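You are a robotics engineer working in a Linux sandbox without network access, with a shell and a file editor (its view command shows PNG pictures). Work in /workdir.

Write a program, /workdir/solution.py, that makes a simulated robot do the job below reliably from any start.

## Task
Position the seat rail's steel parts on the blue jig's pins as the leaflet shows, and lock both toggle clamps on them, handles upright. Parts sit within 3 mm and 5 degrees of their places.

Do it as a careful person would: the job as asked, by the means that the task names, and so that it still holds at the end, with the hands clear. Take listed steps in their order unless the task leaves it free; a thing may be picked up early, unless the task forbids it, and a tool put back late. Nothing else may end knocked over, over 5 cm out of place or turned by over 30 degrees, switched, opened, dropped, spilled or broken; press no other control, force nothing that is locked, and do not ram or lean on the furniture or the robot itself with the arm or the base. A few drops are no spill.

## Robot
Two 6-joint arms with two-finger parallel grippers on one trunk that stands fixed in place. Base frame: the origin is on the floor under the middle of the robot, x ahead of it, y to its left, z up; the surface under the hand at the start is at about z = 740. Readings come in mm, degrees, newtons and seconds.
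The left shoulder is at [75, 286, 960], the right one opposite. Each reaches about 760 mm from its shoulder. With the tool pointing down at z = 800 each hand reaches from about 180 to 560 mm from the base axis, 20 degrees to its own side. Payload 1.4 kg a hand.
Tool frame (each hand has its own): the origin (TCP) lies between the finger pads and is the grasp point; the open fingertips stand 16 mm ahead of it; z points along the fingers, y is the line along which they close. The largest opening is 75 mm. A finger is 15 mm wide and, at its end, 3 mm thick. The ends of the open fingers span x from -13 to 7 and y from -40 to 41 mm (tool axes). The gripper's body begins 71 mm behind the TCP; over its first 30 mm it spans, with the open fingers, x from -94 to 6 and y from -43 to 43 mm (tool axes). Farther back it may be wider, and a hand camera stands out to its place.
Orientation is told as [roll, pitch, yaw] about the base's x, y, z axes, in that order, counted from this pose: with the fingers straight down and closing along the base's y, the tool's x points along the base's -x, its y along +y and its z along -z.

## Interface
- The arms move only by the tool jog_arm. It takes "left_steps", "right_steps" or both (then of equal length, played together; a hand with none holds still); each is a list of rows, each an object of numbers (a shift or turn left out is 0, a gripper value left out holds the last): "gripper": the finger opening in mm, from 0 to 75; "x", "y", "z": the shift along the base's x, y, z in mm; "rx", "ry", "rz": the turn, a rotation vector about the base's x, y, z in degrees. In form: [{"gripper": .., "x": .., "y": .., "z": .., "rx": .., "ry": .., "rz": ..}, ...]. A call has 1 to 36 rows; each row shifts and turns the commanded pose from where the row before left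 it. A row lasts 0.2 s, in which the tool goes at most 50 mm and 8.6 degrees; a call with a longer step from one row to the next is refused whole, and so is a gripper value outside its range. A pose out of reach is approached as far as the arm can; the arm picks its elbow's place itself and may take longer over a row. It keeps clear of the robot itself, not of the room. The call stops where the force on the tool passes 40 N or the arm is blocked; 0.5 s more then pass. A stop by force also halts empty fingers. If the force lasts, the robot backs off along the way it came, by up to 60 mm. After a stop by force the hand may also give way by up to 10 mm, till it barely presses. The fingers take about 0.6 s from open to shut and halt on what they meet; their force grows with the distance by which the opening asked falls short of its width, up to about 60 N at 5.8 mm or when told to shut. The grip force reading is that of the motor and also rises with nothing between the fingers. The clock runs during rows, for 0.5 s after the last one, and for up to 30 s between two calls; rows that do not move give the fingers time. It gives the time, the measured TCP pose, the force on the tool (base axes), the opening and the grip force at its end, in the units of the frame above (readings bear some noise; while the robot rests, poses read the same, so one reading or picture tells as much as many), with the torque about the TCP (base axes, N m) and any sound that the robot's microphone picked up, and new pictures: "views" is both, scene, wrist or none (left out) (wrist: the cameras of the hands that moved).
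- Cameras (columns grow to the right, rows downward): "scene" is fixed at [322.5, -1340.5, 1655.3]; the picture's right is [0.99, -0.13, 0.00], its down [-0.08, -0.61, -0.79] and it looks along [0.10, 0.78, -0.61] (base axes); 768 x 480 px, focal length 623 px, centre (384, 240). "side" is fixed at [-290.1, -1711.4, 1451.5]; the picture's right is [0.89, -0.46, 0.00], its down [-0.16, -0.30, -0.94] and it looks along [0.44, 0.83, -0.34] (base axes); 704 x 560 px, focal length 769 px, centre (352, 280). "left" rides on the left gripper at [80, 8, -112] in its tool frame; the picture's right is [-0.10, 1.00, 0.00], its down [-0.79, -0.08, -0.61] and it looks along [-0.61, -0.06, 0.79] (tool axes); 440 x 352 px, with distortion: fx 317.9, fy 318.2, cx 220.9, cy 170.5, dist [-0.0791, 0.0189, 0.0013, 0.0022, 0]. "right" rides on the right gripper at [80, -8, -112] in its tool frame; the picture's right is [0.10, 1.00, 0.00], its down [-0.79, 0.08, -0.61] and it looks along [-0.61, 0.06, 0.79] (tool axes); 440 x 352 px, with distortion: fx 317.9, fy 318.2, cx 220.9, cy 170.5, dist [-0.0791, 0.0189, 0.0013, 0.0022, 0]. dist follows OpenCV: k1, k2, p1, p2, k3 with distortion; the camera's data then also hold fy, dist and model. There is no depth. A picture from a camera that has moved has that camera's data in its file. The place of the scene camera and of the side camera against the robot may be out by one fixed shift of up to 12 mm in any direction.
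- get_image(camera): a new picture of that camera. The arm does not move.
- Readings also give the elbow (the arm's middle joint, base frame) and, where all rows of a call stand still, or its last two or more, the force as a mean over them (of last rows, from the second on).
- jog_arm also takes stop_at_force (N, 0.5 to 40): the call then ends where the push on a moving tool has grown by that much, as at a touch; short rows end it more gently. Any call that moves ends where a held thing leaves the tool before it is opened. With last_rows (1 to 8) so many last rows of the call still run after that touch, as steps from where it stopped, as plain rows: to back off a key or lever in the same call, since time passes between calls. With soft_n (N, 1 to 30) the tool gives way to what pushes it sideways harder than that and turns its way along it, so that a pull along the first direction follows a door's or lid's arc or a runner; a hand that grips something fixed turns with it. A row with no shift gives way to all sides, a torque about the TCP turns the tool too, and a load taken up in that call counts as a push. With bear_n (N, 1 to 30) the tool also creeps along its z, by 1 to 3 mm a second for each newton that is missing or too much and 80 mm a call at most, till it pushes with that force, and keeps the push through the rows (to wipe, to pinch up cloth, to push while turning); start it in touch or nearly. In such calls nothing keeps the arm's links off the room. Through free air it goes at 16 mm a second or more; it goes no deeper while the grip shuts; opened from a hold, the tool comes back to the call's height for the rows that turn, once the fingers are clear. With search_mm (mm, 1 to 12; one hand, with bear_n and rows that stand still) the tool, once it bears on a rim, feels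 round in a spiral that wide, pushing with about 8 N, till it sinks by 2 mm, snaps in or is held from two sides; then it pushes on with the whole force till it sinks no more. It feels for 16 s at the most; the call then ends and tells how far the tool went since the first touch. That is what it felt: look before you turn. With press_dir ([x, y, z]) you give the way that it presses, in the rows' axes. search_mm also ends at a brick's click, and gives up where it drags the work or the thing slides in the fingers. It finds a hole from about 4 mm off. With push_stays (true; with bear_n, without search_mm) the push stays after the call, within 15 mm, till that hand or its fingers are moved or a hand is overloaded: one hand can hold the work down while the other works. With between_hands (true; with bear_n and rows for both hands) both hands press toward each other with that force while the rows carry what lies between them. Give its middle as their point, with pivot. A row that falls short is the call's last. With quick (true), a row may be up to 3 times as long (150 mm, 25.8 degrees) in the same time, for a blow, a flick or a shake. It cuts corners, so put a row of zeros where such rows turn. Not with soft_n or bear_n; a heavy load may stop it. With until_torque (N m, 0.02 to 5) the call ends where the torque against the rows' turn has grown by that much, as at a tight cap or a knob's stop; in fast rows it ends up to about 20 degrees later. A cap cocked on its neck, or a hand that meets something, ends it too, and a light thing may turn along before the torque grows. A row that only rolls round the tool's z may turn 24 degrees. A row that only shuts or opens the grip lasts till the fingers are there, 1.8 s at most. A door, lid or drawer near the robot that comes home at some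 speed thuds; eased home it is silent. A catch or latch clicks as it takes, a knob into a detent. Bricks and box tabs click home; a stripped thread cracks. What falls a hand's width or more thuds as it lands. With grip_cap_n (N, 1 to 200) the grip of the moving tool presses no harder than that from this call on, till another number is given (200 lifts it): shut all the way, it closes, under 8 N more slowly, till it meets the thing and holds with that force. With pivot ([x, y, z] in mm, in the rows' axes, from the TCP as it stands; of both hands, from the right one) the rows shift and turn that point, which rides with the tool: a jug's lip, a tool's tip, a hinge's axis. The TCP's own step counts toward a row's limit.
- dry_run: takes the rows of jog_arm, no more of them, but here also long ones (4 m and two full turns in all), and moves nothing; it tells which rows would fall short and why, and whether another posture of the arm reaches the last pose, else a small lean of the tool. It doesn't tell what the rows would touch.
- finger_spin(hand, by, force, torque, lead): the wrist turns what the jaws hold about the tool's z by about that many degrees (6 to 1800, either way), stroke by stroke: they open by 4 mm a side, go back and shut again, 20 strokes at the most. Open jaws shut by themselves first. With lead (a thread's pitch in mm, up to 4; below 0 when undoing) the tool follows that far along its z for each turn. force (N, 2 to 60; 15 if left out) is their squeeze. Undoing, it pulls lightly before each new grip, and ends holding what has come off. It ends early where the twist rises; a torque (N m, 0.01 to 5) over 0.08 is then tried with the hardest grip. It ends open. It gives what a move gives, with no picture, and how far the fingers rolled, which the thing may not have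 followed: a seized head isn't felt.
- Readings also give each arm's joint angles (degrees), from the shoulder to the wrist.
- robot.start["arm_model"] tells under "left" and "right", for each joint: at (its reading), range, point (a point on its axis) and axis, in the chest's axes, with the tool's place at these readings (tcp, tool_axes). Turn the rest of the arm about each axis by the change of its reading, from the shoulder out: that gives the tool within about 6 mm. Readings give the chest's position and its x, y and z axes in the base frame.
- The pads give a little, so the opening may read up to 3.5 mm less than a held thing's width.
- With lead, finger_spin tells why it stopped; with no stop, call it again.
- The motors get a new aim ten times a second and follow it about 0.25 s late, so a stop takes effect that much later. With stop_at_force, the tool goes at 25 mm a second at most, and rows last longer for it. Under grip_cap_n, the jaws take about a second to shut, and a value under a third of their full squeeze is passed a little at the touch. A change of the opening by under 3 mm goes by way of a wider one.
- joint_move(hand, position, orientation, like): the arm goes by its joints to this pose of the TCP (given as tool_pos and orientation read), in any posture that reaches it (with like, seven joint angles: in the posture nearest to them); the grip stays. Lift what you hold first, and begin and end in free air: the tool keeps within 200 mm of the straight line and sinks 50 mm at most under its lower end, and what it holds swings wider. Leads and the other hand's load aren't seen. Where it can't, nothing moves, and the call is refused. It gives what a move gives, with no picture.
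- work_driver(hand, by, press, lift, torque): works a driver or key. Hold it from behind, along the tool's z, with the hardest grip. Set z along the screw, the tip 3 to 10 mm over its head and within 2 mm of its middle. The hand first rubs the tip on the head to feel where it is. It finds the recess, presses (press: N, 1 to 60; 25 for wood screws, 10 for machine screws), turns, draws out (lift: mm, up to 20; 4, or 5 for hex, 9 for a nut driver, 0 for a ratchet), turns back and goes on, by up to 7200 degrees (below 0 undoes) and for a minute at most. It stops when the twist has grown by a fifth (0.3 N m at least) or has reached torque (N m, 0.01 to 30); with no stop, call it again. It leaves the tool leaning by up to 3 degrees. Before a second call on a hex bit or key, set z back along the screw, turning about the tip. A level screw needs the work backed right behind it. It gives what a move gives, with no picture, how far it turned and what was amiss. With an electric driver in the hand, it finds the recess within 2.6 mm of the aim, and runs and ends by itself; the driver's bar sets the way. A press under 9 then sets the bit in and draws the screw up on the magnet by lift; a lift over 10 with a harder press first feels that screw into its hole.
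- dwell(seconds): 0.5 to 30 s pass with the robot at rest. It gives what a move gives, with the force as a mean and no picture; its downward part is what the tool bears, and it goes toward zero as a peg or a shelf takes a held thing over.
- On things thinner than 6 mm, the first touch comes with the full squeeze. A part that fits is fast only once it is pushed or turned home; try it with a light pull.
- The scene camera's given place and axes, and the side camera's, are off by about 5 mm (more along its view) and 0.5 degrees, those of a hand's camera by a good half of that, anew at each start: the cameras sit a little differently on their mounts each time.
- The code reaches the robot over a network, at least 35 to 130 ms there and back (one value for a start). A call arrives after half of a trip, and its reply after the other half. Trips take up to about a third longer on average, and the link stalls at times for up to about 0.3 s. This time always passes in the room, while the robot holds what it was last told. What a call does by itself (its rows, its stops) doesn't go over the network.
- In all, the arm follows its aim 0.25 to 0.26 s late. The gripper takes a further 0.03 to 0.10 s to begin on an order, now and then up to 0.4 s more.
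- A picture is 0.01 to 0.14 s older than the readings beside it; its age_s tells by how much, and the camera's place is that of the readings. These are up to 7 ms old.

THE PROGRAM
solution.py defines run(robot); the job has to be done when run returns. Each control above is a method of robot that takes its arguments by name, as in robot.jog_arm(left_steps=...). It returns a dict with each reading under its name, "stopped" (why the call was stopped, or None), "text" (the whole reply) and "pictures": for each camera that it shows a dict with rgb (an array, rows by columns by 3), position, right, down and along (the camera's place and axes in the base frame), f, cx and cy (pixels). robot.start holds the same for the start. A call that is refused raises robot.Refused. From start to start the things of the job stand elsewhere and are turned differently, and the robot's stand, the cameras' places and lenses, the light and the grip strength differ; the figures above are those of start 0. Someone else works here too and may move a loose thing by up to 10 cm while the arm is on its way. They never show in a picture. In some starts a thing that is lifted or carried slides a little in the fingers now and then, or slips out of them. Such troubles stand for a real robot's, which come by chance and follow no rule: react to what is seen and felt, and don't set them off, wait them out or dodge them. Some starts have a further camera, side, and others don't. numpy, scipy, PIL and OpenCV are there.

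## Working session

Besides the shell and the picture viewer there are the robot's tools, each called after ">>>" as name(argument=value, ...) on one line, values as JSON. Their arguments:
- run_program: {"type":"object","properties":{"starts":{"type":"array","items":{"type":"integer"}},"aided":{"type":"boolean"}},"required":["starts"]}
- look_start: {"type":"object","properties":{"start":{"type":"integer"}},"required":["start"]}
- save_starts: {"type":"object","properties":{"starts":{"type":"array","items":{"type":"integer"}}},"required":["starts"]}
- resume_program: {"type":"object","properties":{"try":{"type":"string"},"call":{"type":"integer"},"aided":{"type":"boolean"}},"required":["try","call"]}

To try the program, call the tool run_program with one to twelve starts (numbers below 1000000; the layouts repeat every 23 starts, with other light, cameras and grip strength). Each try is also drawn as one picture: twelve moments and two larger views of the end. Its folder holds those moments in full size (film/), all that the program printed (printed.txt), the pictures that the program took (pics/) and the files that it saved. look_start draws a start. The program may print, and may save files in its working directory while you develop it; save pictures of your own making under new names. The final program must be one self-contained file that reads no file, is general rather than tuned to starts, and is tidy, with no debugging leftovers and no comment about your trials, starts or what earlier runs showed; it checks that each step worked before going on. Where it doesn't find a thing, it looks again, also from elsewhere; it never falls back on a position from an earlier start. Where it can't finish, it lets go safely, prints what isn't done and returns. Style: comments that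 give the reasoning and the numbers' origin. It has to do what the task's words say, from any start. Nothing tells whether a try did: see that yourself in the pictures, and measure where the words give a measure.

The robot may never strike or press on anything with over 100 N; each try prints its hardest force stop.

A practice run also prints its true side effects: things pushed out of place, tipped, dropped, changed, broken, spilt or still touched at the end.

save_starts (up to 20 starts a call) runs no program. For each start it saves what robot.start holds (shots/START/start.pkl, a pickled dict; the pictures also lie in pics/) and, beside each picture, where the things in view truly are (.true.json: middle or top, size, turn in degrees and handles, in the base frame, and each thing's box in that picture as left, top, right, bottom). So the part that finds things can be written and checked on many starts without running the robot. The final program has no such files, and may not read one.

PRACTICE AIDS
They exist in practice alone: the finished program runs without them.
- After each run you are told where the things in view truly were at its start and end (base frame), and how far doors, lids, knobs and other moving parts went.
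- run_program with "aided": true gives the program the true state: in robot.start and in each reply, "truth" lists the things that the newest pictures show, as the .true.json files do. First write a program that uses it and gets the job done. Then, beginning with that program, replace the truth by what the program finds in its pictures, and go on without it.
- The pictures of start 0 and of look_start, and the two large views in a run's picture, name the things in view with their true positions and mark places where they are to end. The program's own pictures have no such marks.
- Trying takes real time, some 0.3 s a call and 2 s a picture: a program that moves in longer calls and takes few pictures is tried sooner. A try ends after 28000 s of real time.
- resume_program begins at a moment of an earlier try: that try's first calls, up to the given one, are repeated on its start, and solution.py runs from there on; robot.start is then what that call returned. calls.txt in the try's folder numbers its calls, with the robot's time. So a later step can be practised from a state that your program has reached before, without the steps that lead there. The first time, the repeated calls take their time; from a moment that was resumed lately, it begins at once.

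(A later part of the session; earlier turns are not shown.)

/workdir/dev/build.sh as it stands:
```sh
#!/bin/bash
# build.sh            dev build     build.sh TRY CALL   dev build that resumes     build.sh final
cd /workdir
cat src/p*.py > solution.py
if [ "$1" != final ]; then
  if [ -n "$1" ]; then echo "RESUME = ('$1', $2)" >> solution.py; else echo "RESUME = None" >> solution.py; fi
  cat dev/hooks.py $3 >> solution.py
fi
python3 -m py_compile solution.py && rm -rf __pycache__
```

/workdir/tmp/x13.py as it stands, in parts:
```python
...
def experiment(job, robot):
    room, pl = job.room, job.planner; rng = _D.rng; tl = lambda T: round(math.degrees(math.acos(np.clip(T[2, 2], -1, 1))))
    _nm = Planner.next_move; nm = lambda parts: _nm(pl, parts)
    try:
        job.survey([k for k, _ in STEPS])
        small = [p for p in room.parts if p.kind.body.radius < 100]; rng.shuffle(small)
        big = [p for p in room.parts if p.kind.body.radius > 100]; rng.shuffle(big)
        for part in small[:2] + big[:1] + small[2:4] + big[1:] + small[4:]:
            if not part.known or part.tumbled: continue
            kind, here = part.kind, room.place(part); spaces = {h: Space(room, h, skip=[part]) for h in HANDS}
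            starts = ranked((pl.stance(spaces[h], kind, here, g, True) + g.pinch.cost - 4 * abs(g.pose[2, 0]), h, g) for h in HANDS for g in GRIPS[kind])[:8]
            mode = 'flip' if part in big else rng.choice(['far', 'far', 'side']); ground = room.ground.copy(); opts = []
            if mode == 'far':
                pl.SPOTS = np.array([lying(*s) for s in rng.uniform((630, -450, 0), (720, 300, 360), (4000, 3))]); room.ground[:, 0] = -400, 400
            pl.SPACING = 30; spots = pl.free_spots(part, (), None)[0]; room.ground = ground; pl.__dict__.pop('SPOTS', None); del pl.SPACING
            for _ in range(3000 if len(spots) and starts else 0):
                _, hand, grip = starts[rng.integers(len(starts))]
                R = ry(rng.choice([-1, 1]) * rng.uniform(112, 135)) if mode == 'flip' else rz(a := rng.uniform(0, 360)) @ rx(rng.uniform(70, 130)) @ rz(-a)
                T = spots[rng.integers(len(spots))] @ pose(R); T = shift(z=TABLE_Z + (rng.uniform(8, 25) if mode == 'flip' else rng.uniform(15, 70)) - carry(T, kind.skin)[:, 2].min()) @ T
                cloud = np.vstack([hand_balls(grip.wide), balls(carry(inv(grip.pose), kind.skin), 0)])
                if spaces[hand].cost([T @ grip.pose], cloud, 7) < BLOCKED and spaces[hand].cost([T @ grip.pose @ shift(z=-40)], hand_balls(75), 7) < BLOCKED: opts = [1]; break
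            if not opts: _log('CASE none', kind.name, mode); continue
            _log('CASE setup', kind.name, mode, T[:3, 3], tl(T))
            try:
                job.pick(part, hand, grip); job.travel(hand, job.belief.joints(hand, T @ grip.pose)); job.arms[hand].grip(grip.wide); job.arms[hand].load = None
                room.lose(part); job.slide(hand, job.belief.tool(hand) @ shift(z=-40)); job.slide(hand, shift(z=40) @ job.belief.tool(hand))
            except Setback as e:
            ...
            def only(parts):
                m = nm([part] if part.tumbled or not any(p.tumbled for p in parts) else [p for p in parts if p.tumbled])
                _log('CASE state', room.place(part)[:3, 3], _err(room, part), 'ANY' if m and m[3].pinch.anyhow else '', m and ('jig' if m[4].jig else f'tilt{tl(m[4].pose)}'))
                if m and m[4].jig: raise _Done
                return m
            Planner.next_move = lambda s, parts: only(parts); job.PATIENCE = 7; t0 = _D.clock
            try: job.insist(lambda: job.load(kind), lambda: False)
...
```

View /workdir/tmp/ov.png

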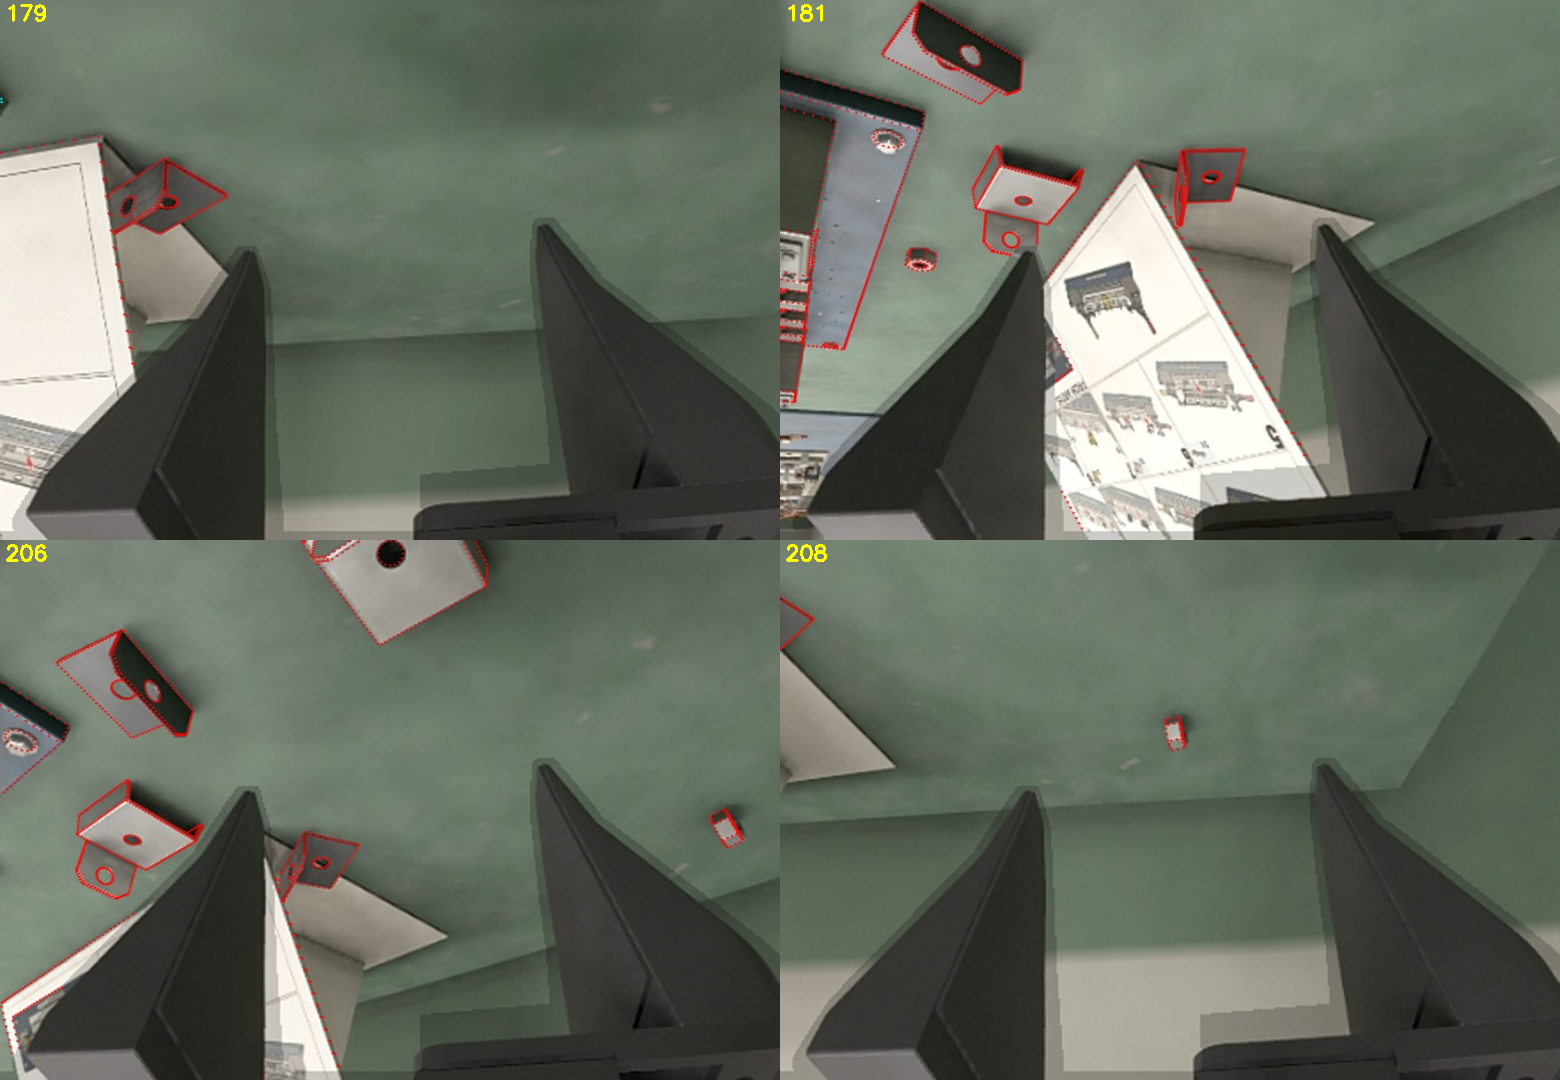

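```bash
cd /workdir; python3 - <<'E'
s=open('/workdir/tmp/x13.py').read()
s=s.replace("rng.uniform(8, 25) if mode == 'flip'","8 + _ / 25 if mode == 'flip'").replace("small[:2] + big[:1] + small[2:4] + big[1:] + small[4:]","big[:1] + small[:3] + big[1:] + small[3:]")
s=s.replace("(630, -450, 0), (720, 300, 360)","(600, -450, 0), (690, 300, 360)").replace("rng.uniform(112, 135)","rng.uniform(105, 135)")
s=s.replace("                if m and m[4].jig: raise _Done\n","                if m and m[4].jig: raise _Done\n                if not m: raise LookupError('no plan')\n")
open('/workdir/tmp/x13.py','w').write(s)
E
echo 850 > dev/limit; dev/build.sh "" "" tmp/x13.py
```

```text
(no output)
```

>>> run_program(starts=[22,3,8,13,21,5,16,10], aided=true)

```text
start 22: the program ran to its end; ended at 668 s after 208 calls; force stops 0; side effects: none; picture: runs/048_start22/film.png
truly, at the start (base frame, mm): deep rail channel middle [362.0, 249.0, 753.0], turned 6.0 degrees; shallow closing panel middle [250.0, -347.0, 748.0], turned 119.0 degrees; dark bulkhead middle [240.0, -142.0, 751.0], turned 132.0 degrees; weld nut middle [179.0, 205.0, 745.0], turned -148.0 degrees; seat bracket middle [412.0, 383.0, 759.0], turned -26.0 degrees; dark bulkhead middle [188.0, -26.0, 751.0], turned -155.0 degrees; weld nut middle [423.0, -317.0, 745.0], turned 156.0 degrees; seat bracket middle [462.0, -405.0, 759.0], turned 65.0 degrees; belt bracket middle [258.0, 9.0, 757.0], turned 5.0 degrees; red toggle clamp arm middle [382.0, 109.0, 891.0], turned to 88.0 degrees (shut -3.0, open 91.0); red toggle clamp middle [382.0, 173.0, 851.0], turned to 88.0 degrees (shut 0.0, open 88.0); yellow toggle clamp arm middle [382.0, -209.0, 891.0], turned to 88.0 degrees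 (shut -3.0, open 91.0); yellow toggle clamp middle [382.0, -273.0, 851.0], turned to 88.0 degrees (shut 0.0, open 88.0)
truly, at the end (base frame, mm): deep rail channel middle [362.0, 249.0, 753.0], turned 6.0 degrees; shallow closing panel middle [250.0, -347.0, 748.0], turned 119.0 degrees; dark bulkhead middle [530.0, -353.0, 751.0], turned -78.0 degrees; weld nut middle [179.0, 205.0, 745.0], turned -148.0 degrees; seat bracket middle [535.0, 338.0, 759.0], turned -112.0 degrees; dark bulkhead middle [188.0, -26.0, 751.0], turned -155.0 degrees; weld nut middle [423.0, -317.0, 745.0], turned 156.0 degrees; seat bracket middle [400.0, -355.0, 759.0], turned 61.0 degrees; belt bracket middle [258.0, 9.0, 757.0], turned 5.0 degrees; red toggle clamp middle [382.0, 173.0, 851.0], turned to 88.0 degrees (shut 0.0, open 88.0); red toggle clamp arm middle [382.0, 109.0, 891.0], turned to 88.0 degrees (shut -3.0, open 91.0); yellow toggle clamp middle [382.0, -273.0, 851.0], turned to 88.0 degrees (shut 0.0, open 88.0); yellow toggle clamp arm middle [382.0, -209.0, 891.0], turned to 88.0 degrees (shut -3.0, open 91.0)
truly, parts that move: red toggle clamp arm turns from -3 (shut) to 91 (open) degrees: 88 at the start, 88 to 88 on the way, 88 at the end; red toggle clamp turns from 0 (shut) to 88 (open) degrees: 88 at the start, 88 to 88 on the way, 88 at the end; yellow toggle clamp arm turns from -3 (shut) to 91 (open) degrees: 88 at the start, 88 to 88 on the way, 88 at the end; yellow toggle clamp turns from 0 (shut) to 88 (open) degrees: 88 at the start, 88 to 88 on the way, 88 at the end
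Trying again: the seat bracket sits in the fingers otherwise than planned
Trying again: the bulkhead doesn't go down
Trying again: the nut isn't where it was
Trying again: the nut isn't where it was
Trying again: the nut isn't where it was
Trying again: the nut isn't where it was
Trying again: the nut isn't where it was
Trying again: the nut isn't where it was
DEV STOP
END 667.4

start 3: the program ran to its end; ended at 854 s after 252 calls; force stops 0; side effects: none; picture: runs/048_start3/film.png
truly, at the start (base frame, mm): deep rail channel middle [313.0, 16.0, 753.0], turned -91.0 degrees; shallow closing panel middle [319.0, -491.0, 748.0], turned -91.0 degrees; dark bulkhead middle [376.0, -215.0, 751.0], turned -139.0 degrees; weld nut middle [285.0, -310.0, 745.0], turned -166.0 degrees; seat bracket middle [596.0, 82.0, 759.0], turned 61.0 degrees; dark bulkhead middle [266.0, -196.0, 751.0], turned 35.0 degrees; weld nut middle [400.0, 31.0, 745.0], turned -17.0 degrees; seat bracket middle [460.0, -486.0, 759.0], turned -63.0 degrees; belt bracket middle [355.0, -324.0, 757.0], turned -69.0 degrees; yellow toggle clamp arm middle [482.0, -359.0, 891.0], turned to 88.0 degrees (shut -3.0, open 91.0); red toggle clamp arm middle [482.0, -41.0, 891.0], turned to 88.0 degrees (shut -3.0, open 91.0); red toggle clamp middle [482.0, 23.0, 851.0], turned to 88.0 degrees (shut 0.0, open 88.0); yellow toggle clamp middle [482.0, -423.0, 851.0], turned to 88.0 degrees (shut 0.0, open 88.0); leaflet middle [717.0, -317.0, 873.0], turned -93.0 degrees
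truly, at the end (base frame, mm): deep rail channel middle [313.0, 16.0, 753.0], turned -91.0 degrees; shallow closing panel middle [319.0, -491.0, 748.0], turned -91.0 degrees; dark bulkhead middle [241.0, -176.0, 751.0], turned 38.0 degrees; weld nut middle [322.0, -254.0, 745.0], turned -142.0 degrees; seat bracket middle [596.0, 82.0, 759.0], turned 61.0 degrees; dark bulkhead middle [487.0, 129.0, 751.0], turned 152.0 degrees; weld nut middle [416.0, -529.0, 745.0], turned 45.0 degrees; seat bracket middle [412.0, 116.0, 759.0], turned 91.0 degrees; belt bracket middle [355.0, -324.0, 757.0], turned -69.0 degrees; yellow toggle clamp arm middle [482.0, -359.0, 891.0], turned to 88.0 degrees (shut -3.0, open 91.0); yellow toggle clamp middle [482.0, -423.0, 851.0], turned to 88.0 degrees (shut 0.0, open 88.0); red toggle clamp arm middle [482.0, -41.0, 891.0], turned to 88.0 degrees (shut -3.0, open 91.0)
truly, parts that move: yellow toggle clamp arm turns from -3 (shut) to 91 (open) degrees: 88 at the start, 88 to 88 on the way, 88 at the end; red toggle clamp arm turns from -3 (shut) to 91 (open) degrees: 88 at the start, 88 to 88 on the way, 88 at the end; red toggle clamp turns from 0 (shut) to 88 (open) degrees: 88 at the start, 88 to 88 on the way, 88 at the end; yellow toggle clamp turns from 0 (shut) to 88 (open) degrees: 88 at the start, 88 to 88 on the way, 88 at the end
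Trying again: the nut sits in the fingers otherwise than planned
DEV STOP
END 854.0

start 8: the program ran to its end; ended at 658 s after 179 calls; force stops 0; side effects: none; picture: runs/048_start8/film.png
truly, at the start (base frame, mm): deep rail channel middle [404.0, 454.0, 753.0], turned -137.0 degrees; shallow closing panel middle [318.0, -213.0, 748.0], turned -66.0 degrees; dark bulkhead middle [320.0, 155.0, 751.0], turned -176.0 degrees; weld nut middle [378.0, 202.0, 745.0], turned -57.0 degrees; seat bracket middle [547.0, 294.0, 759.0], turned -83.0 degrees; dark bulkhead middle [604.0, -94.0, 751.0], turned -98.0 degrees; weld nut middle [328.0, 84.0, 745.0], turned 109.0 degrees; seat bracket middle [556.0, -380.0, 759.0], turned -53.0 degrees; belt bracket middle [566.0, -218.0, 757.0], turned -159.0 degrees; red toggle clamp arm middle [482.0, 210.0, 891.0], turned to 88.0 degrees (shut -3.0, open 91.0); red toggle clamp middle [482.0, 273.0, 851.0], turned to 88.0 degrees (shut 0.0, open 88.0); yellow toggle clamp middle [482.0, -173.0, 851.0], turned to 88.0 degrees (shut 0.0, open 88.0); yellow toggle clamp arm middle [482.0, -109.0, 891.0], turned to 88.0 degrees (shut -3.0, open 91.0)
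truly, at the end (base frame, mm): deep rail channel middle [404.0, 454.0, 753.0], turned -137.0 degrees; shallow closing panel middle [318.0, -213.0, 748.0], turned -66.0 degrees; dark bulkhead middle [320.0, 155.0, 751.0], turned -176.0 degrees; weld nut middle [454.0, 275.0, 749.0], turned 130.0 degrees; seat bracket middle [379.0, -109.0, 759.0], turned -28.0 degrees; dark bulkhead middle [604.0, -94.0, 751.0], turned -98.0 degrees; weld nut middle [687.0, -333.0, 745.0], turned 93.0 degrees; seat bracket middle [561.0, -299.0, 759.0], turned -64.0 degrees; belt bracket middle [566.0, -218.0, 757.0], turned -159.0 degrees; red toggle clamp arm middle [482.0, 210.0, 891.0], turned to 88.0 degrees (shut -3.0, open 91.0); red toggle clamp middle [482.0, 273.0, 851.0], turned to 88.0 degrees (shut 0.0, open 88.0); yellow toggle clamp arm middle [482.0, -72.0, 855.0], turned to 15.1 degrees (shut -3.0, open 91.0); leaflet middle [725.0, 165.0, 873.0], turned -97.0 degrees; yellow toggle clamp middle [482.0, -150.0, 894.0], turned to 38.3 degrees (shut 0.0, open 88.0)
truly, parts that move: red toggle clamp arm turns from -3 (shut) to 91 (open) degrees: 88 at the start, 88 to 88 on the way, 88 at the end; red toggle clamp turns from 0 (shut) to 88 (open) degrees: 88 at the start, 88 to 88 on the way, 88 at the end; yellow toggle clamp turns from 0 (shut) to 88 (open) degrees: 88 at the start, 38.3 to 88 on the way, 38.3 at the end; yellow toggle clamp arm turns from -3 (shut) to 91 (open) degrees: 88 at the start, 15.1 to 88 on the way, 15.1 at the end
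Trying again: the nut isn't where it was
Trying again: the nut isn't where it was
Trying again: the nut isn't where it was
END 658.0

start 13: the program ran to its end; ended at 857 s after 258 calls; force stops 0; side effects: none; picture: runs/048_start13/film.png
truly, at the start (base frame, mm): deep rail channel middle [347.0, 99.0, 753.0], turned 81.0 degrees; shallow closing panel middle [328.0, -380.0, 748.0], turned -95.0 degrees; dark bulkhead middle [342.0, -183.0, 751.0], turned -26.0 degrees; weld nut middle [525.0, -384.0, 745.0], turned -72.0 degrees; seat bracket middle [516.0, 216.0, 759.0], turned 145.0 degrees; dark bulkhead middle [359.0, -101.0, 751.0], turned -114.0 degrees; weld nut middle [239.0, -359.0, 745.0], turned -167.0 degrees; seat bracket middle [589.0, -479.0, 759.0], turned 15.0 degrees; belt bracket middle [259.0, -145.0, 757.0], turned 53.0 degrees; red toggle clamp arm middle [482.0, 10.0, 891.0], turned to 88.0 degrees (shut -3.0, open 91.0); red toggle clamp middle [482.0, 73.0, 851.0], turned to 88.0 degrees (shut 0.0, open 88.0); yellow toggle clamp arm middle [482.0, -309.0, 891.0], turned to 88.0 degrees (shut -3.0, open 91.0); yellow toggle clamp middle [482.0, -373.0, 851.0], turned to 88.0 degrees (shut 0.0, open 88.0)
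truly, at the end (base frame, mm): deep rail channel middle [347.0, 99.0, 753.0], turned 81.0 degrees; shallow closing panel middle [328.0, -380.0, 748.0], turned -95.0 degrees; dark bulkhead middle [342.0, -183.0, 751.0], turned -26.0 degrees; weld nut middle [525.0, -384.0, 745.0], turned -72.0 degrees; seat bracket middle [280.0, -57.0, 759.0], turned 43.0 degrees; dark bulkhead middle [359.0, -101.0, 751.0], turned -114.0 degrees; weld nut middle [243.0, 80.0, 745.0], turned 75.0 degrees; seat bracket middle [376.0, -394.0, 769.0], turned -153.0 degrees; belt bracket middle [259.0, -145.0, 757.0], turned 53.0 degrees; yellow toggle clamp arm middle [482.0, -309.0, 891.0], turned to 88.0 degrees (shut -3.0, open 91.0); yellow toggle clamp middle [482.0, -373.0, 851.0], turned to 88.0 degrees (shut 0.0, open 88.0); red toggle clamp middle [482.0, 73.0, 851.0], turned to 88.0 degrees (shut 0.0, open 88.0)
truly, parts that move: red toggle clamp arm turns from -3 (shut) to 91 (open) degrees: 88 at the start, 88 to 88 on the way, 88 at the end; red toggle clamp turns from 0 (shut) to 88 (open) degrees: 88 at the start, 88 to 88 on the way, 88 at the end; yellow toggle clamp arm turns from -3 (shut) to 91 (open) degrees: 88 at the start, 88 to 88 on the way, 88 at the end; yellow toggle clamp turns from 0 (shut) to 88 (open) degrees: 88 at the start, 88 to 88 on the way, 88 at the end
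Trying again: the nut sits in the fingers otherwise than planned
DEV STOP
END 856.6

start 21: the program ran to its end; ended at 860 s after 258 calls; force stops 0; side effects: none; picture: runs/048_start21/film.png
truly, at the start (base frame, mm): deep rail channel middle [364.0, 253.0, 753.0], turned -97.0 degrees; shallow closing panel middle [324.0, -370.0, 748.0], turned 93.0 degrees; dark bulkhead middle [355.0, -50.0, 751.0], turned 174.0 degrees; weld nut middle [395.0, -184.0, 745.0], turned -115.0 degrees; seat bracket middle [257.0, 174.0, 759.0], turned 7.0 degrees; dark bulkhead middle [294.0, -132.0, 751.0], turned -129.0 degrees; weld nut middle [551.0, 217.0, 745.0], turned -38.0 degrees; seat bracket middle [584.0, -366.0, 759.0], turned 89.0 degrees; belt bracket middle [584.0, -259.0, 757.0], turned 65.0 degrees; red toggle clamp arm middle [482.0, 109.0, 891.0], turned to 88.0 degrees (shut -3.0, open 91.0); red toggle clamp middle [482.0, 173.0, 851.0], turned to 88.0 degrees (shut 0.0, open 88.0); yellow toggle clamp middle [482.0, -273.0, 851.0], turned to 88.0 degrees (shut 0.0, open 88.0); yellow toggle clamp arm middle [482.0, -209.0, 891.0], turned to 88.0 degrees (shut -3.0, open 91.0)
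truly, at the end (base frame, mm): deep rail channel middle [327.0, 148.0, 753.0], turned -132.0 degrees; shallow closing panel middle [324.0, -370.0, 748.0], turned 93.0 degrees; dark bulkhead middle [355.0, -50.0, 751.0], turned 174.0 degrees; weld nut middle [315.0, 268.0, 749.0], turned -17.0 degrees; seat bracket middle [506.0, -446.0, 759.0], turned -151.0 degrees; dark bulkhead middle [294.0, -132.0, 751.0], turned -129.0 degrees; weld nut middle [619.0, 262.0, 745.0], turned 166.0 degrees; seat bracket middle [510.0, -354.0, 759.0], turned -108.0 degrees; belt bracket middle [571.0, -505.0, 757.0], turned -157.0 degrees; yellow toggle clamp middle [482.0, -273.0, 851.0], turned to 88.0 degrees (shut 0.0, open 88.0); yellow toggle clamp arm middle [482.0, -209.0, 891.0], turned to 88.0 degrees (shut -3.0, open 91.0); red toggle clamp middle [482.0, 173.0, 851.0], turned to 88.0 degrees (shut 0.0, open 88.0); red toggle clamp arm middle [482.0, 109.0, 891.0], turned to 88.0 degrees (shut -3.0, open 91.0)
truly, parts that move: red toggle clamp arm turns from -3 (shut) to 91 (open) degrees: 88 at the start, 88 to 88 on the way, 88 at the end; red toggle clamp turns from 0 (shut) to 88 (open) degrees: 88 at the start, 88 to 88 on the way, 88 at the end; yellow toggle clamp turns from 0 (shut) to 88 (open) degrees: 88 at the start, 88 to 88 on the way, 88 at the end; yellow toggle clamp arm turns from -3 (shut) to 91 (open) degrees: 88 at the start, 88 to 88 on the way, 88 at the end
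DEV STOP
END 860.4

start 5: the program ran to its end; ended at 856 s after 263 calls; force stops 0; side effects: none; picture: runs/048_start5/film.png
truly, at the start (base frame, mm): deep rail channel middle [398.0, 582.0, 753.0], turned 6.0 degrees; shallow closing panel middle [291.0, -204.0, 748.0], turned -116.0 degrees; dark bulkhead middle [328.0, 136.0, 751.0], turned 10.0 degrees; weld nut middle [233.0, 115.0, 745.0], turned 160.0 degrees; seat bracket middle [490.0, 464.0, 759.0], turned 99.0 degrees; dark bulkhead middle [286.0, 380.0, 751.0], turned 143.0 degrees; weld nut middle [455.0, -46.0, 745.0], turned -130.0 degrees; seat bracket middle [490.0, -194.0, 759.0], turned -56.0 degrees; belt bracket middle [262.0, 262.0, 757.0], turned -95.0 degrees; red toggle clamp arm middle [432.0, 359.0, 891.0], turned to 88.0 degrees (shut -3.0, open 91.0); red toggle clamp middle [432.0, 423.0, 851.0], turned to 88.0 degrees (shut 0.0, open 88.0); yellow toggle clamp middle [432.0, -23.0, 851.0], turned to 88.0 degrees (shut 0.0, open 88.0); yellow toggle clamp arm middle [432.0, 41.0, 891.0], turned to 88.0 degrees (shut -3.0, open 91.0)
truly, at the end (base frame, mm): deep rail channel middle [398.0, 582.0, 753.0], turned 6.0 degrees; shallow closing panel middle [291.0, -204.0, 748.0], turned -116.0 degrees; dark bulkhead middle [328.0, 136.0, 751.0], turned 10.0 degrees; weld nut middle [233.0, 115.0, 745.0], turned 160.0 degrees; seat bracket middle [490.0, 464.0, 759.0], turned 99.0 degrees; dark bulkhead middle [489.0, -282.0, 751.0], turned -95.0 degrees; weld nut middle [455.0, -46.0, 745.0], turned -130.0 degrees; seat bracket middle [392.0, -64.0, 759.0], turned 16.0 degrees; belt bracket middle [442.0, -235.0, 757.0], turned -14.0 degrees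; yellow toggle clamp middle [432.0, -23.0, 851.0], turned to 88.0 degrees (shut 0.0, open 88.0); red toggle clamp arm middle [432.0, 359.0, 891.0], turned to 88.0 degrees (shut -3.0, open 91.0); red toggle clamp middle [432.0, 423.0, 851.0], turned to 88.0 degrees (shut 0.0, open 88.0); yellow toggle clamp arm middle [432.0, 41.0, 891.0], turned to 88.0 degrees (shut -3.0, open 91.0)
truly, parts that move: red toggle clamp arm turns from -3 (shut) to 91 (open) degrees: 88 at the start, 88 to 88 on the way, 88 at the end; red toggle clamp turns from 0 (shut) to 88 (open) degrees: 88 at the start, 88 to 88 on the way, 88 at the end; yellow toggle clamp turns from 0 (shut) to 88 (open) degrees: 88 at the start, 88 to 88 on the way, 88 at the end; yellow toggle clamp arm turns from -3 (shut) to 91 (open) degrees: 88 at the start, 88 to 88 on the way, 88 at the end
Trying again: the bulkhead sits in the fingers otherwise than planned
Trying again: the bulkhead sits in the fingers otherwise than planned
Trying again: the bulkhead lies otherwise than it seemed
DEV STOP
END 856.1

start 16: the program ran to its end; ended at 852 s after 257 calls; force stops 0; side effects: none; picture: runs/048_start16/film.png
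truly, at the start (base frame, mm): deep rail channel middle [375.0, 223.0, 753.0], turned 109.0 degrees; shallow closing panel middle [379.0, -346.0, 748.0], turned 108.0 degrees; dark bulkhead middle [296.0, 15.0, 751.0], turned -75.0 degrees; weld nut middle [312.0, -76.0, 745.0], turned -110.0 degrees; seat bracket middle [731.0, 113.0, 759.0], turned -113.0 degrees; dark bulkhead middle [411.0, -45.0, 751.0], turned 178.0 degrees; weld nut middle [429.0, 42.0, 745.0], turned -172.0 degrees; seat bracket middle [538.0, -398.0, 759.0], turned -31.0 degrees; belt bracket middle [360.0, -140.0, 757.0], turned -180.0 degrees; red toggle clamp arm middle [532.0, 60.0, 891.0], turned to 88.0 degrees (shut -3.0, open 91.0); red toggle clamp middle [532.0, 124.0, 851.0], turned to 88.0 degrees (shut 0.0, open 88.0); yellow toggle clamp arm middle [532.0, -259.0, 891.0], turned to 88.0 degrees (shut -3.0, open 91.0); yellow toggle clamp middle [532.0, -323.0, 851.0], turned to 88.0 degrees (shut 0.0, open 88.0)
truly, at the end (base frame, mm): deep rail channel middle [375.0, 223.0, 753.0], turned 109.0 degrees; shallow closing panel middle [379.0, -346.0, 748.0], turned 108.0 degrees; dark bulkhead middle [416.0, 31.0, 760.0], turned 121.0 degrees; weld nut middle [496.0, 223.0, 749.0], turned -176.0 degrees; seat bracket middle [731.0, 113.0, 759.0], turned -113.0 degrees; dark bulkhead middle [607.0, 326.0, 751.0], turned 60.0 degrees; seat bracket middle [295.0, -433.0, 759.0], turned -119.0 degrees; belt bracket middle [674.0, 99.0, 757.0], turned 70.0 degrees; red toggle clamp middle [532.0, 124.0, 851.0], turned to 88.0 degrees (shut 0.0, open 88.0); red toggle clamp arm middle [532.0, 60.0, 891.0], turned to 88.0 degrees (shut -3.0, open 91.0); yellow toggle clamp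 arm middle [532.0, -259.0, 891.0], turned to 88.0 degrees (shut -3.0, open 91.0); yellow toggle clamp middle [532.0, -323.0, 851.0], turned to 88.0 degrees (shut 0.0, open 88.0); leaflet middle [796.0, -180.0, 873.0], turned -95.0 degrees
truly, parts that move: red toggle clamp arm turns from -3 (shut) to 91 (open) degrees: 88 at the start, 88 to 88 on the way, 88 at the end; red toggle clamp turns from 0 (shut) to 88 (open) degrees: 88 at the start, 88 to 88 on the way, 88 at the end; yellow toggle clamp arm turns from -3 (shut) to 91 (open) degrees: 88 at the start, 88 to 88 on the way, 88 at the end; yellow toggle clamp turns from 0 (shut) to 88 (open) degrees: 88 at the start, 88 to 88 on the way, 88 at the end
DEV STOP
END 851.9

start 10: the program ran to its end; ended at 851 s after 273 calls; force stops 0; side effects: none; picture: runs/048_start10/film.png
truly, at the start (base frame, mm): deep rail channel middle [358.0, 92.0, 753.0], turned 75.0 degrees; shallow closing panel middle [286.0, -630.0, 748.0], turned 85.0 degrees; dark bulkhead middle [274.0, -382.0, 751.0], turned -86.0 degrees; weld nut middle [203.0, -7.0, 745.0], turned -28.0 degrees; seat bracket middle [617.0, -13.0, 759.0], turned 42.0 degrees; dark bulkhead middle [284.0, -241.0, 751.0], turned 48.0 degrees; weld nut middle [201.0, -197.0, 745.0], turned -141.0 degrees; seat bracket middle [392.0, -548.0, 759.0], turned 116.0 degrees; belt bracket middle [268.0, -165.0, 757.0], turned -166.0 degrees; yellow toggle clamp arm middle [432.0, -409.0, 891.0], turned to 88.0 degrees (shut -3.0, open 91.0); yellow toggle clamp middle [432.0, -473.0, 851.0], turned to 88.0 degrees (shut 0.0, open 88.0); red toggle clamp arm middle [432.0, -90.0, 891.0], turned to 88.0 degrees (shut -3.0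, open 91.0); red toggle clamp middle [432.0, -27.0, 851.0], turned to 88.0 degrees (shut 0.0, open 88.0)
truly, at the end (base frame, mm): deep rail channel middle [313.0, 161.0, 753.0], turned -21.0 degrees; shallow closing panel middle [286.0, -630.0, 748.0], turned 85.0 degrees; dark bulkhead middle [274.0, -382.0, 751.0], turned -86.0 degrees; weld nut middle [454.0, 73.0, 745.0], turned -12.0 degrees; seat bracket middle [617.0, -13.0, 759.0], turned 42.0 degrees; dark bulkhead middle [284.0, -241.0, 751.0], turned 48.0 degrees; seat bracket middle [581.0, 244.0, 746.0], turned 175.0 degrees; belt bracket middle [268.0, -165.0, 757.0], turned -166.0 degrees; yellow toggle clamp arm middle [432.0, -409.0, 891.0], turned to 88.0 degrees (shut -3.0, open 91.0); yellow toggle clamp middle [432.0, -473.0, 851.0], turned to 88.0 degrees (shut 0.0, open 88.0); red toggle clamp middle [432.0, -27.0, 851.0], turned to 88.0 degrees (shut 0.0, open 88.0); red toggle clamp arm middle [432.0, -90.0, 891.0], turned to 88.0 degrees (shut -3.0, open 91.0)
truly, parts that move: yellow toggle clamp arm turns from -3 (shut) to 91 (open) degrees: 88 at the start, 88 to 88 on the way, 88 at the end; yellow toggle clamp turns from 0 (shut) to 88 (open) degrees: 88 at the start, 88 to 88 on the way, 88 at the end; red toggle clamp arm turns from -3 (shut) to 91 (open) degrees: 88 at the start, 88 to 88 on the way, 88 at the end; red toggle clamp turns from 0 (shut) to 88 (open) degrees: 88 at the start, 88 to 88 on the way, 88 at the end
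Trying again: the seat bracket sits in the fingers otherwise than planned
DEV STOP
END 851.2
```

```bash
cd /workdir; for r in runs/048_start*; do echo == $r; grep -E 'CASE|SETBACK|setup failed|!!' $r/dev.txt | grep -v 'CASE none' | sed 's/  */ /g' | cut -c1-150; done
```

```text
== runs/048_start10
[ 27 77s] CASE setup nut far [622.5 104.4 795.9] 89
[ 31 94s] !! None | right hand out of reach, approached as far as the arm can: row 12 (row 12: the arm would meet the robot's body; short by 6.0 mm an
[ 52 156s] CASE state [622.4 91.3 750.3] e[-0.3 5.3 1.2] 27d tilt91/90 tilt0
[ 77 237s] CASE state [451.4 78.2 740. ] e[-2.6 5.2 -0.2] -9d tilt0/0 jig
[ 77 237s] CASE recovered nut far 101
[ 77 237s] CASE setup nut side [424.2 27.1 790.7] 91
[ 100 313s] CASE state [405.5 -6.6 750. ] e[-1.8 4.5 1. ] -25d tilt91/90 tilt0
[ 122 386s] CASE state [405.3 -6.2 750. ] e[-2. 4.9 0.9] -25d tilt91/90 jig
[ 122 386s] CASE recovered nut side 94
[ 122 386s] CASE setup seat bracket far [607.8 122.1 839.5] 74
[ 147 474s] CASE state [526.1 267.4 765.1] e[-2.3 6.8 -0.1] -178d tilt152/152 tilt80
[ 174 561s] CASE state [570. 277.8 766.6] e[-5.1 6.4 1.3] 179d tilt154/152 tilt120
[ 199 632s] CASE state [539.7 250.4 765.1] e[-2.5 6.3 -0.1] -179d tilt152/152 tilt110
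[ 223 702s] CASE state [557.3 246.3 764.4] e[-2.1 7.9 -0.7] -179d tilt152/152 tilt110
[ 236 740s] put SETBACK the seat bracket sits in the fingers otherwise than planned
[ 252 787s] CASE state [556.3 243.9 767.3] e[-4.4 5.7 2.4] 180d tilt149/152 tilt110
== runs/048_start13
[ 33 105s] CASE setup nut far [676.5 188.5 822.1] 101
[ 38 125s] !! None | left hand out of reach, approached as far as the arm can: row 13 (row 13: the arm would meet the robot's body; short by 3.0 mm an
[ 56 177s] CASE state [753.3 139.3 748.4] e[ 7.5 -1.7 -0.6] 27d tilt89/90 ANY tilt89
[ 72 233s] put SETBACK the nut sits in the fingers otherwise than planned
[ 98 319s] CASE state [228.2 80.3 750.1] e[2.8 0.8 1.2] 5d tilt89/90 tilt20
[ 127 427s] CASE state [245.7 80.3 740.1] e[ 2.7 0.3 -0.1] 1d tilt0/0 jig
[ 127 427s] CASE recovered nut far 261
[ 127 427s] CASE setup seat bracket side [624.7 206.9 819.4] 76
[ 148 493s] CASE state [615.8 200.3 761.9] e[3.9 1. 0.9] -10d tilt90/90 tilt50
[ 173 573s] CASE state [608.7 206.8 740. ] e[4. 1.3 0.6] -0d tilt0/0 tilt0
[ 197 641s] CASE state [279.8 -58.5 739.8] e[2.7 1.2 0.4] 0d tilt0/0 jig
[ 197 641s] CASE recovered seat bracket side 159
[ 197 641s] CASE setup seat bracket side [ 452.1 -415.6 808.8] 72
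== runs/048_start16
[ 29 97s] CASE setup seat bracket far [ 601.1 -363.4 816. ] 76
[ 51 168s] CASE state [ 561.1 -351.1 761. ] e[ 5.1 4.5 -0.2] -8d tilt90/90 ANY tilt90
[ 74 249s] CASE state [ 307.5 -453.5 760. ] e[ 6.4 5. -1. ] -9d tilt90/90 tilt40
[ 98 320s] CASE state [ 303.8 -427.1 733.5] e[ 4.5 4.6 -6. ] -0d tilt9/0 jig
[ 98 320s] CASE recovered seat bracket far 168
[ 98 320s] CASE setup nut far [615.6 188.2 809.4] 73
[ 119 388s] CASE state [555.7 217.2 750.5] e[2.1 6.7 1.4] 0d tilt91/90 ANY tilt91
[ 144 486s] CASE state [500.1 224.1 748.8] e[ 3.2 5.8 -0.3] -25d tilt91/90 jig
[ 144 486s] CASE recovered nut far 109
[ 144 486s] CASE setup bulkhead far [641.9 277.1 796.6] 74
[ 191 646s] CASE state [608.8 330.1 739.6] e[ 2.9 6. -0.2] 0d tilt0/0 jig
[ 191 646s] CASE recovered bulkhead far 99
[ 191 646s] CASE setup bulkhead side [374.6 0. 807.3] 71
[ 238 792s] CASE state [424.1 34.3 749.5] e[ 3. 5.1 -0.5] 3d tilt21/18 jig
[ 238 792s] CASE recovered bulkhead side 81
[ 238 792s] CASE setup belt bracket far [651.1 183.2 798.2] 76
== runs/048_start21
[ 33 94s] CASE setup nut far [637.6 282.2 813.5] 87
[ 53 158s] CASE state [622.5 260.1 740. ] e[ 3.5 -1.9 -0.2] -3d tilt0/0 jig
[ 53 158s] CASE recovered nut far 10
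[ 53 158s] CASE setup belt bracket side [ 547. -478.8 790.1] 70
[ 77 233s] CASE state [ 573.7 -508.1 739.9] e[ 2.7 -3.1 0.3] -1d tilt0/0 jig
[ 77 233s] CASE recovered belt bracket side 10
[ 77 233s] CASE setup seat bracket far [ 645.8 -160.2 783.9] 73
[ 109 355s] CASE state [ 641.5 -158.2 759.3] e[ 3.3 -3.7 0.1] -0d tilt81/82 tilt40
[ 143 491s] CASE state [ 497.9 -317.4 739.9] e[ 3.4 -3.1 0.5] 0d tilt0/0 tilt0
[ 165 551s] CASE state [ 515.2 -353.6 739.7] e[ 3.9 -3.3 0.3] -0d tilt0/0 jig
[ 165 551s] CASE recovered seat bracket far 238
[ 165 551s] CASE setup seat bracket far [ 623. -338.9 833.2] 75
[ 188 630s] CASE state [ 635.9 -407.9 739.9] e[ 4.5 -4. 0.5] -1d tilt0/0 tilt0
[ 211 698s] CASE state [ 512.6 -446.6 740. ] e[ 3.1 -2.5 0.6] -0d tilt0/0 jig
[ 211 698s] CASE recovered seat bracket far 80
[ 211 698s] CASE setup nut side [278.7 289.1 798.2] 78
[ 235 777s] CASE state [318.3 261.2 749.9] e[ 4.5 -2.1 1. ] -26d tilt89/90 tilt0
[ 257 847s] CASE state [319. 261.1 749.1] e[ 5.3 -2.2 0.2] -27d tilt89/90 jig
[ 257 847s] CASE recovered nut side 90
[ 257 847s] CASE setup bulkhead side [ 622.6 -402.6 809.4] 76
== runs/048_start22
[ 28 87s] CASE setup seat bracket side [629.6 252. 834.3] 86
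[ 47 142s] CASE state [520.9 306.1 766.8] e[3.2 0. 0.9] 180d tilt107/107 tilt30
[ 61 190s] put SETBACK the seat bracket sits in the fingers otherwise than planned
[ 76 234s] CASE state [521.3 304.8 765.4] e[ 4.2 -0.3 -0.4] 178d tilt107/107 tilt30
[ 101 312s] CASE state [540.1 342.3 739.9] e[3.7 0.6 0.5] 0d tilt0/0 jig
[ 101 312s] CASE recovered seat bracket side 180
[ 101 312s] CASE setup seat bracket far [ 687.3 -420.9 840.8] 83
[ 106 324s] pick SETBACK the seat bracket isn't where it was
[ 106 324s] setup failed the seat bracket isn't where it was
[ 110 332s] CASE state [ 401.4 -358.9 739.8] e[ 3.2 -0.4 0.4] 1d tilt0/0 jig
[ 110 332s] CASE recovered seat bracket far 8
[ 110 332s] CASE setup bulkhead far [ 675.2 -436.5 838.4] 82
[ 132 408s] CASE state [ 735.6 -389.2 748. ] e[ 1.3 -0.8 -1.5] 180d tilt149/149 ANY tilt149
[ 156 505s] put SETBACK the bulkhead doesn't go down
[ 176 555s] CASE state [ 533.7 -352.6 737.7] e[ 4.2 -0.7 -1.9] -1d tilt6/0 jig
[ 176 555s] CASE recovered bulkhead far 170
[ 176 555s] CASE setup nut far [ 686.3 -408.7 769.2] 71
[ 179 566s] pick SETBACK the nut lies otherwise than it seemed
[ 179 566s] setup failed the nut lies otherwise than it seemed
[ 179 566s] CASE state [ 425.1 -318.2 740. ] e[ 2.1 -1.2 -0.2] 1d tilt0/0 jig
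[ 179 566s] CASE recovered nut far 0
[ 179 566s] CASE setup nut far [679.6 213.3 797.2] 83
[ 184 590s] pick SETBACK the nut isn't where it was
[ 184 590s] setup failed the nut isn't where it was
[ 184 590s] CASE state [181.8 204.2 740. ] e[ 2.8 -0.8 -0.2] -1d tilt0/0 tilt0
[ 188 604s] pick SETBACK the nut isn't where it was
[ 188 604s] CASE state [181.8 204.2 740. ] e[ 2.8 -0.8 -0.2] -1d tilt0/0 tilt0
[ 192 616s] pick SETBACK the nut isn't where it was
[ 192 616s] CASE state [181.8 204.2 740. ] e[ 2.8 -0.8 -0.2] -1d tilt0/0 tilt0
[ 196 630s] pick SETBACK the nut isn't where it was
[ 196 630s] CASE state [181.8 204.2 740. ] e[ 2.8 -0.8 -0.2] -1d tilt0/0 tilt0
[ 200 642s] pick SETBACK the nut isn't where it was
[ 200 642s] CASE state [181.8 204.1 740. ] e[ 2.8 -0.9 -0.2] -1d tilt0/0 tilt0
[ 204 655s] pick SETBACK the nut isn't where it was
[ 204 655s] CASE state [181.8 204.1 740. ] e[ 2.8 -0.9 -0.2] -1d tilt0/0 tilt0
[ 208 667s] pick SETBACK the nut isn't where it was
[ 208 667s] CASE state [181.8 204.1 740. ] e[ 2.8 -0.9 -0.2] -1d tilt0/0 tilt0
== runs/048_start3
[ 27 83s] CASE setup bulkhead side [467.8 106.9 786.1] 73
[ 52 162s] CASE state [491.6 130.9 739.9] e[2.6 2.9 0.1] 1d tilt0/0 jig
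[ 52 162s] CASE recovered bulkhead side 22
[ 52 162s] CASE setup nut far [679.4 21.8 794.9] 73
[ 75 237s] CASE state [670.2 -9.5 749.6] e[3.4 5.2 0.5] 28d tilt91/90 ANY tilt91
[ 102 346s] CASE state [ 308.8 -257.7 750. ] e[4.3 0.9 1. ] -30d tilt90/90 tilt30
[ 119 412s] put SETBACK the nut sits in the fingers otherwise than planned
[ 133 455s] CASE state [ 321.4 -260. 750.3] e[4.9 1.4 0.8] -22d tilt95/90 tilt60
[ 158 536s] CASE state [ 327. -253.1 740. ] e[ 5. 0.9 -0.2] -0d tilt0/0 jig
[ 158 536s] CASE recovered nut far 316
[ 158 536s] CASE setup bulkhead side [ 265.9 -202.6 822.4] 74
[ 179 598s] CASE state [ 244.1 -176. 739.9] e[4.8 1.4 0.1] 1d tilt0/0 jig
[ 179 598s] CASE recovered bulkhead side 11
[ 179 598s] CASE setup seat bracket far [665.4 29.8 813. ] 70
[ 203 684s] CASE state [680.7 47.8 760.3] e[ 5.8 3.9 -0.6] -6d tilt90/90 tilt10
[ 229 776s] CASE state [413.6 114.9 739.9] e[1.5 2.8 0.5] 1d tilt0/0 jig
[ 229 776s] CASE recovered seat bracket far 110
[ 229 776s] CASE setup nut side [ 478.8 -548.8 816.9] 86
[ 251 848s] CASE state [ 422.4 -527.2 740. ] e[ 6.4 1.8 -0.2] 1d tilt0/0 jig
[ 251 848s] CASE recovered nut side 9
[ 251 848s] CASE setup seat bracket far [605.3 42.9 830.1] 95
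== runs/048_start5
[ 28 94s] CASE setup bulkhead far [ 610.3 -145.3 816.2] 80
[ 53 174s] CASE state [ 739. -138.4 747.3] e[-2.1 3.3 -2. ] 180d tilt148/149 ANY tilt148
[ 78 250s] CASE state [ 580. -288. 748.6] e[-1.7 2.3 -0.8] -180d tilt148/149 tilt70
[ 92 289s] put SETBACK the bulkhead sits in the fingers otherwise than planned
[ 108 334s] CASE state [ 583.6 -287.6 748.7] e[-2.1 2.8 -0.7] -180d tilt149/149 tilt70
[ 124 383s] put SETBACK the bulkhead sits in the fingers otherwise than planned
[ 140 431s] CASE state [ 586.5 -285.4 750.1] e[-3.3 4. 0.7] -179d tilt148/149 tilt50
[ 142 441s] pick SETBACK the bulkhead lies otherwise than it seemed
[ 142 441s] CASE state [ 587.9 -286.7 748.6] e[-1.9 2.7 -0.8] -180d tilt148/149 tilt70
[ 165 512s] CASE FAILED bulkhead far too many setbacks
[ 165 512s] CASE setup belt bracket far [ 688.3 -278.1 815.2] 84
[ 191 598s] CASE state [ 658. -275.6 765.6] e[-3.3 1.7 0.5] 5d tilt118/121 tilt0
[ 212 670s] CASE state [ 658.7 -274.8 765.1] e[-2.7 2.4 -0.1] 5d tilt118/121 ANY tilt118
[ 237 768s] CASE state [ 485.2 -251.2 766.9] e[-2.7 3.3 0.5] -1d tilt123/123 tilt30
[ 262 847s] CASE state [ 438.5 -232.5 740. ] e[-3.5 2.5 0.4] -1d tilt0/0 tilt0
== runs/048_start8
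[ 41 112s] CASE setup bulkhead side [ 319.2 -405. 795. ] 92
[ 42 123s] travel SETBACK the right arm didn't get where it was sent
[ 42 123s] look_at SETBACK the right arm didn't get where it was sent
[ 42 123s] pick SETBACK the right arm didn't get where it was sent
[ 42 123s] setup failed the right arm didn't get where it was sent
[ 42 123s] CASE state [589.6 -96.9 739.2] e[-14.8 -5.1 -0.6] -1d tilt0/0 jig
[ 42 123s] CASE recovered bulkhead side 0
[ 42 123s] CASE setup nut side [400. 343.7 816.1] 76
[ 63 190s] CASE state [444.5 277.1 750.9] e[-13.3 -0.8 1.8] 25d tilt91/90 jig
[ 63 190s] CASE recovered nut side 10
[ 63 190s] CASE setup belt bracket far [ 653.4 -374.4 824.5] 82
[ 78 259s] settle SETBACK the right arm won't come to rest at its aim
[ 78 259s] pick SETBACK the right arm won't come to rest at its aim
[ 78 259s] setup failed the right arm won't come to rest at its aim
[ 80 262s] CASE state [ 550.3 -224.3 739.8] e[-15.7 -6.3 0.2] -1d tilt0/0 jig
[ 80 262s] CASE recovered belt bracket far 0
[ 80 262s] CASE setup seat bracket far [ 686.2 -161.3 816. ] 76
[ 96 317s] !! stopped in row 9 (left hand): the arm was blocked; the commanded pose is now the measured one | left joints allow a turn about the tool'
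[ 97 318s] travel SETBACK stopped in row 9 (left hand): the arm was blocked; the commanded pose is now the measured one
[ 97 318s] setup failed stopped in row 9 (left hand): the arm was blocked; the commanded pose is now the measured one
[ 113 368s] CASE state [ 355.7 -107.7 740. ] e[-19.9 -0.5 0.6] -1d tilt0/0 jig
[ 113 368s] CASE recovered seat bracket far 50
[ 113 368s] CASE setup seat bracket far [ 671.5 -327.7 813.8] 81
[ 118 383s] pick SETBACK the seat bracket isn't where it was
[ 118 383s] setup failed the seat bracket isn't where it was
[ 128 408s] CASE state [ 539.1 -299.6 739.8] e[-20.2 -4.2 0.4] -1d tilt0/0 jig
[ 128 408s] CASE recovered seat bracket far 25
[ 128 408s] CASE setup bulkhead far [ 676.4 -389. 823.3] 88
[ 129 415s] !! stopped in row 15 (right hand): the arm was blocked (hand on something outside); the commanded pose is now the measured one | right joi
[ 130 416s] travel SETBACK stopped in row 15 (right hand): the arm was blocked (hand on something outside); the commanded pose is now the measured one
[ 130 416s] look_at SETBACK stopped in row 15 (right hand): the arm was blocked (hand on something outside); the commanded pose is now the measured on
[ 130 416s] pick SETBACK stopped in row 15 (right hand): the arm was blocked (hand on something outside); the commanded pose is now the measured one
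[ 130 416s] setup failed stopped in row 15 (right hand): the arm was blocked (hand on something outside); the commanded pose is now the measured one
[ 130 416s] CASE state [305. 155.1 739.7] e[-17.2 -0. -0.1] -0d tilt0/0 jig
[ 130 416s] CASE recovered bulkhead far 0
[ 130 416s] CASE setup nut far [ 647.8 -399. 810.1] 77
[ 150 478s] CASE state [ 667.3 -338.1 740.1] e[-19.7 -5.1 -0.1] -3d tilt0/180 ANY tilt87
[ 153 515s] pick SETBACK the nut isn't where it was
[ 155 522s] CASE state [ 667.3 -338.1 740.1] e[-19.7 -5.1 -0.1] -3d tilt0/180 ANY tilt89
[ 157 552s] pick SETBACK the nut isn't where it was
[ 159 559s] CASE state [ 667.1 -338.3 740.1] e[-19.9 -5.3 -0.1] -3d tilt0/180 tilt0
[ 161 586s] pick SETBACK the nut isn't where it was
[ 179 658s] CASE state [ 667.1 -338.2 740.2] e[-19.9 -5.2 -0. ] -2d tilt0/180 jig
[ 179 658s] CASE recovered nut far 191
```

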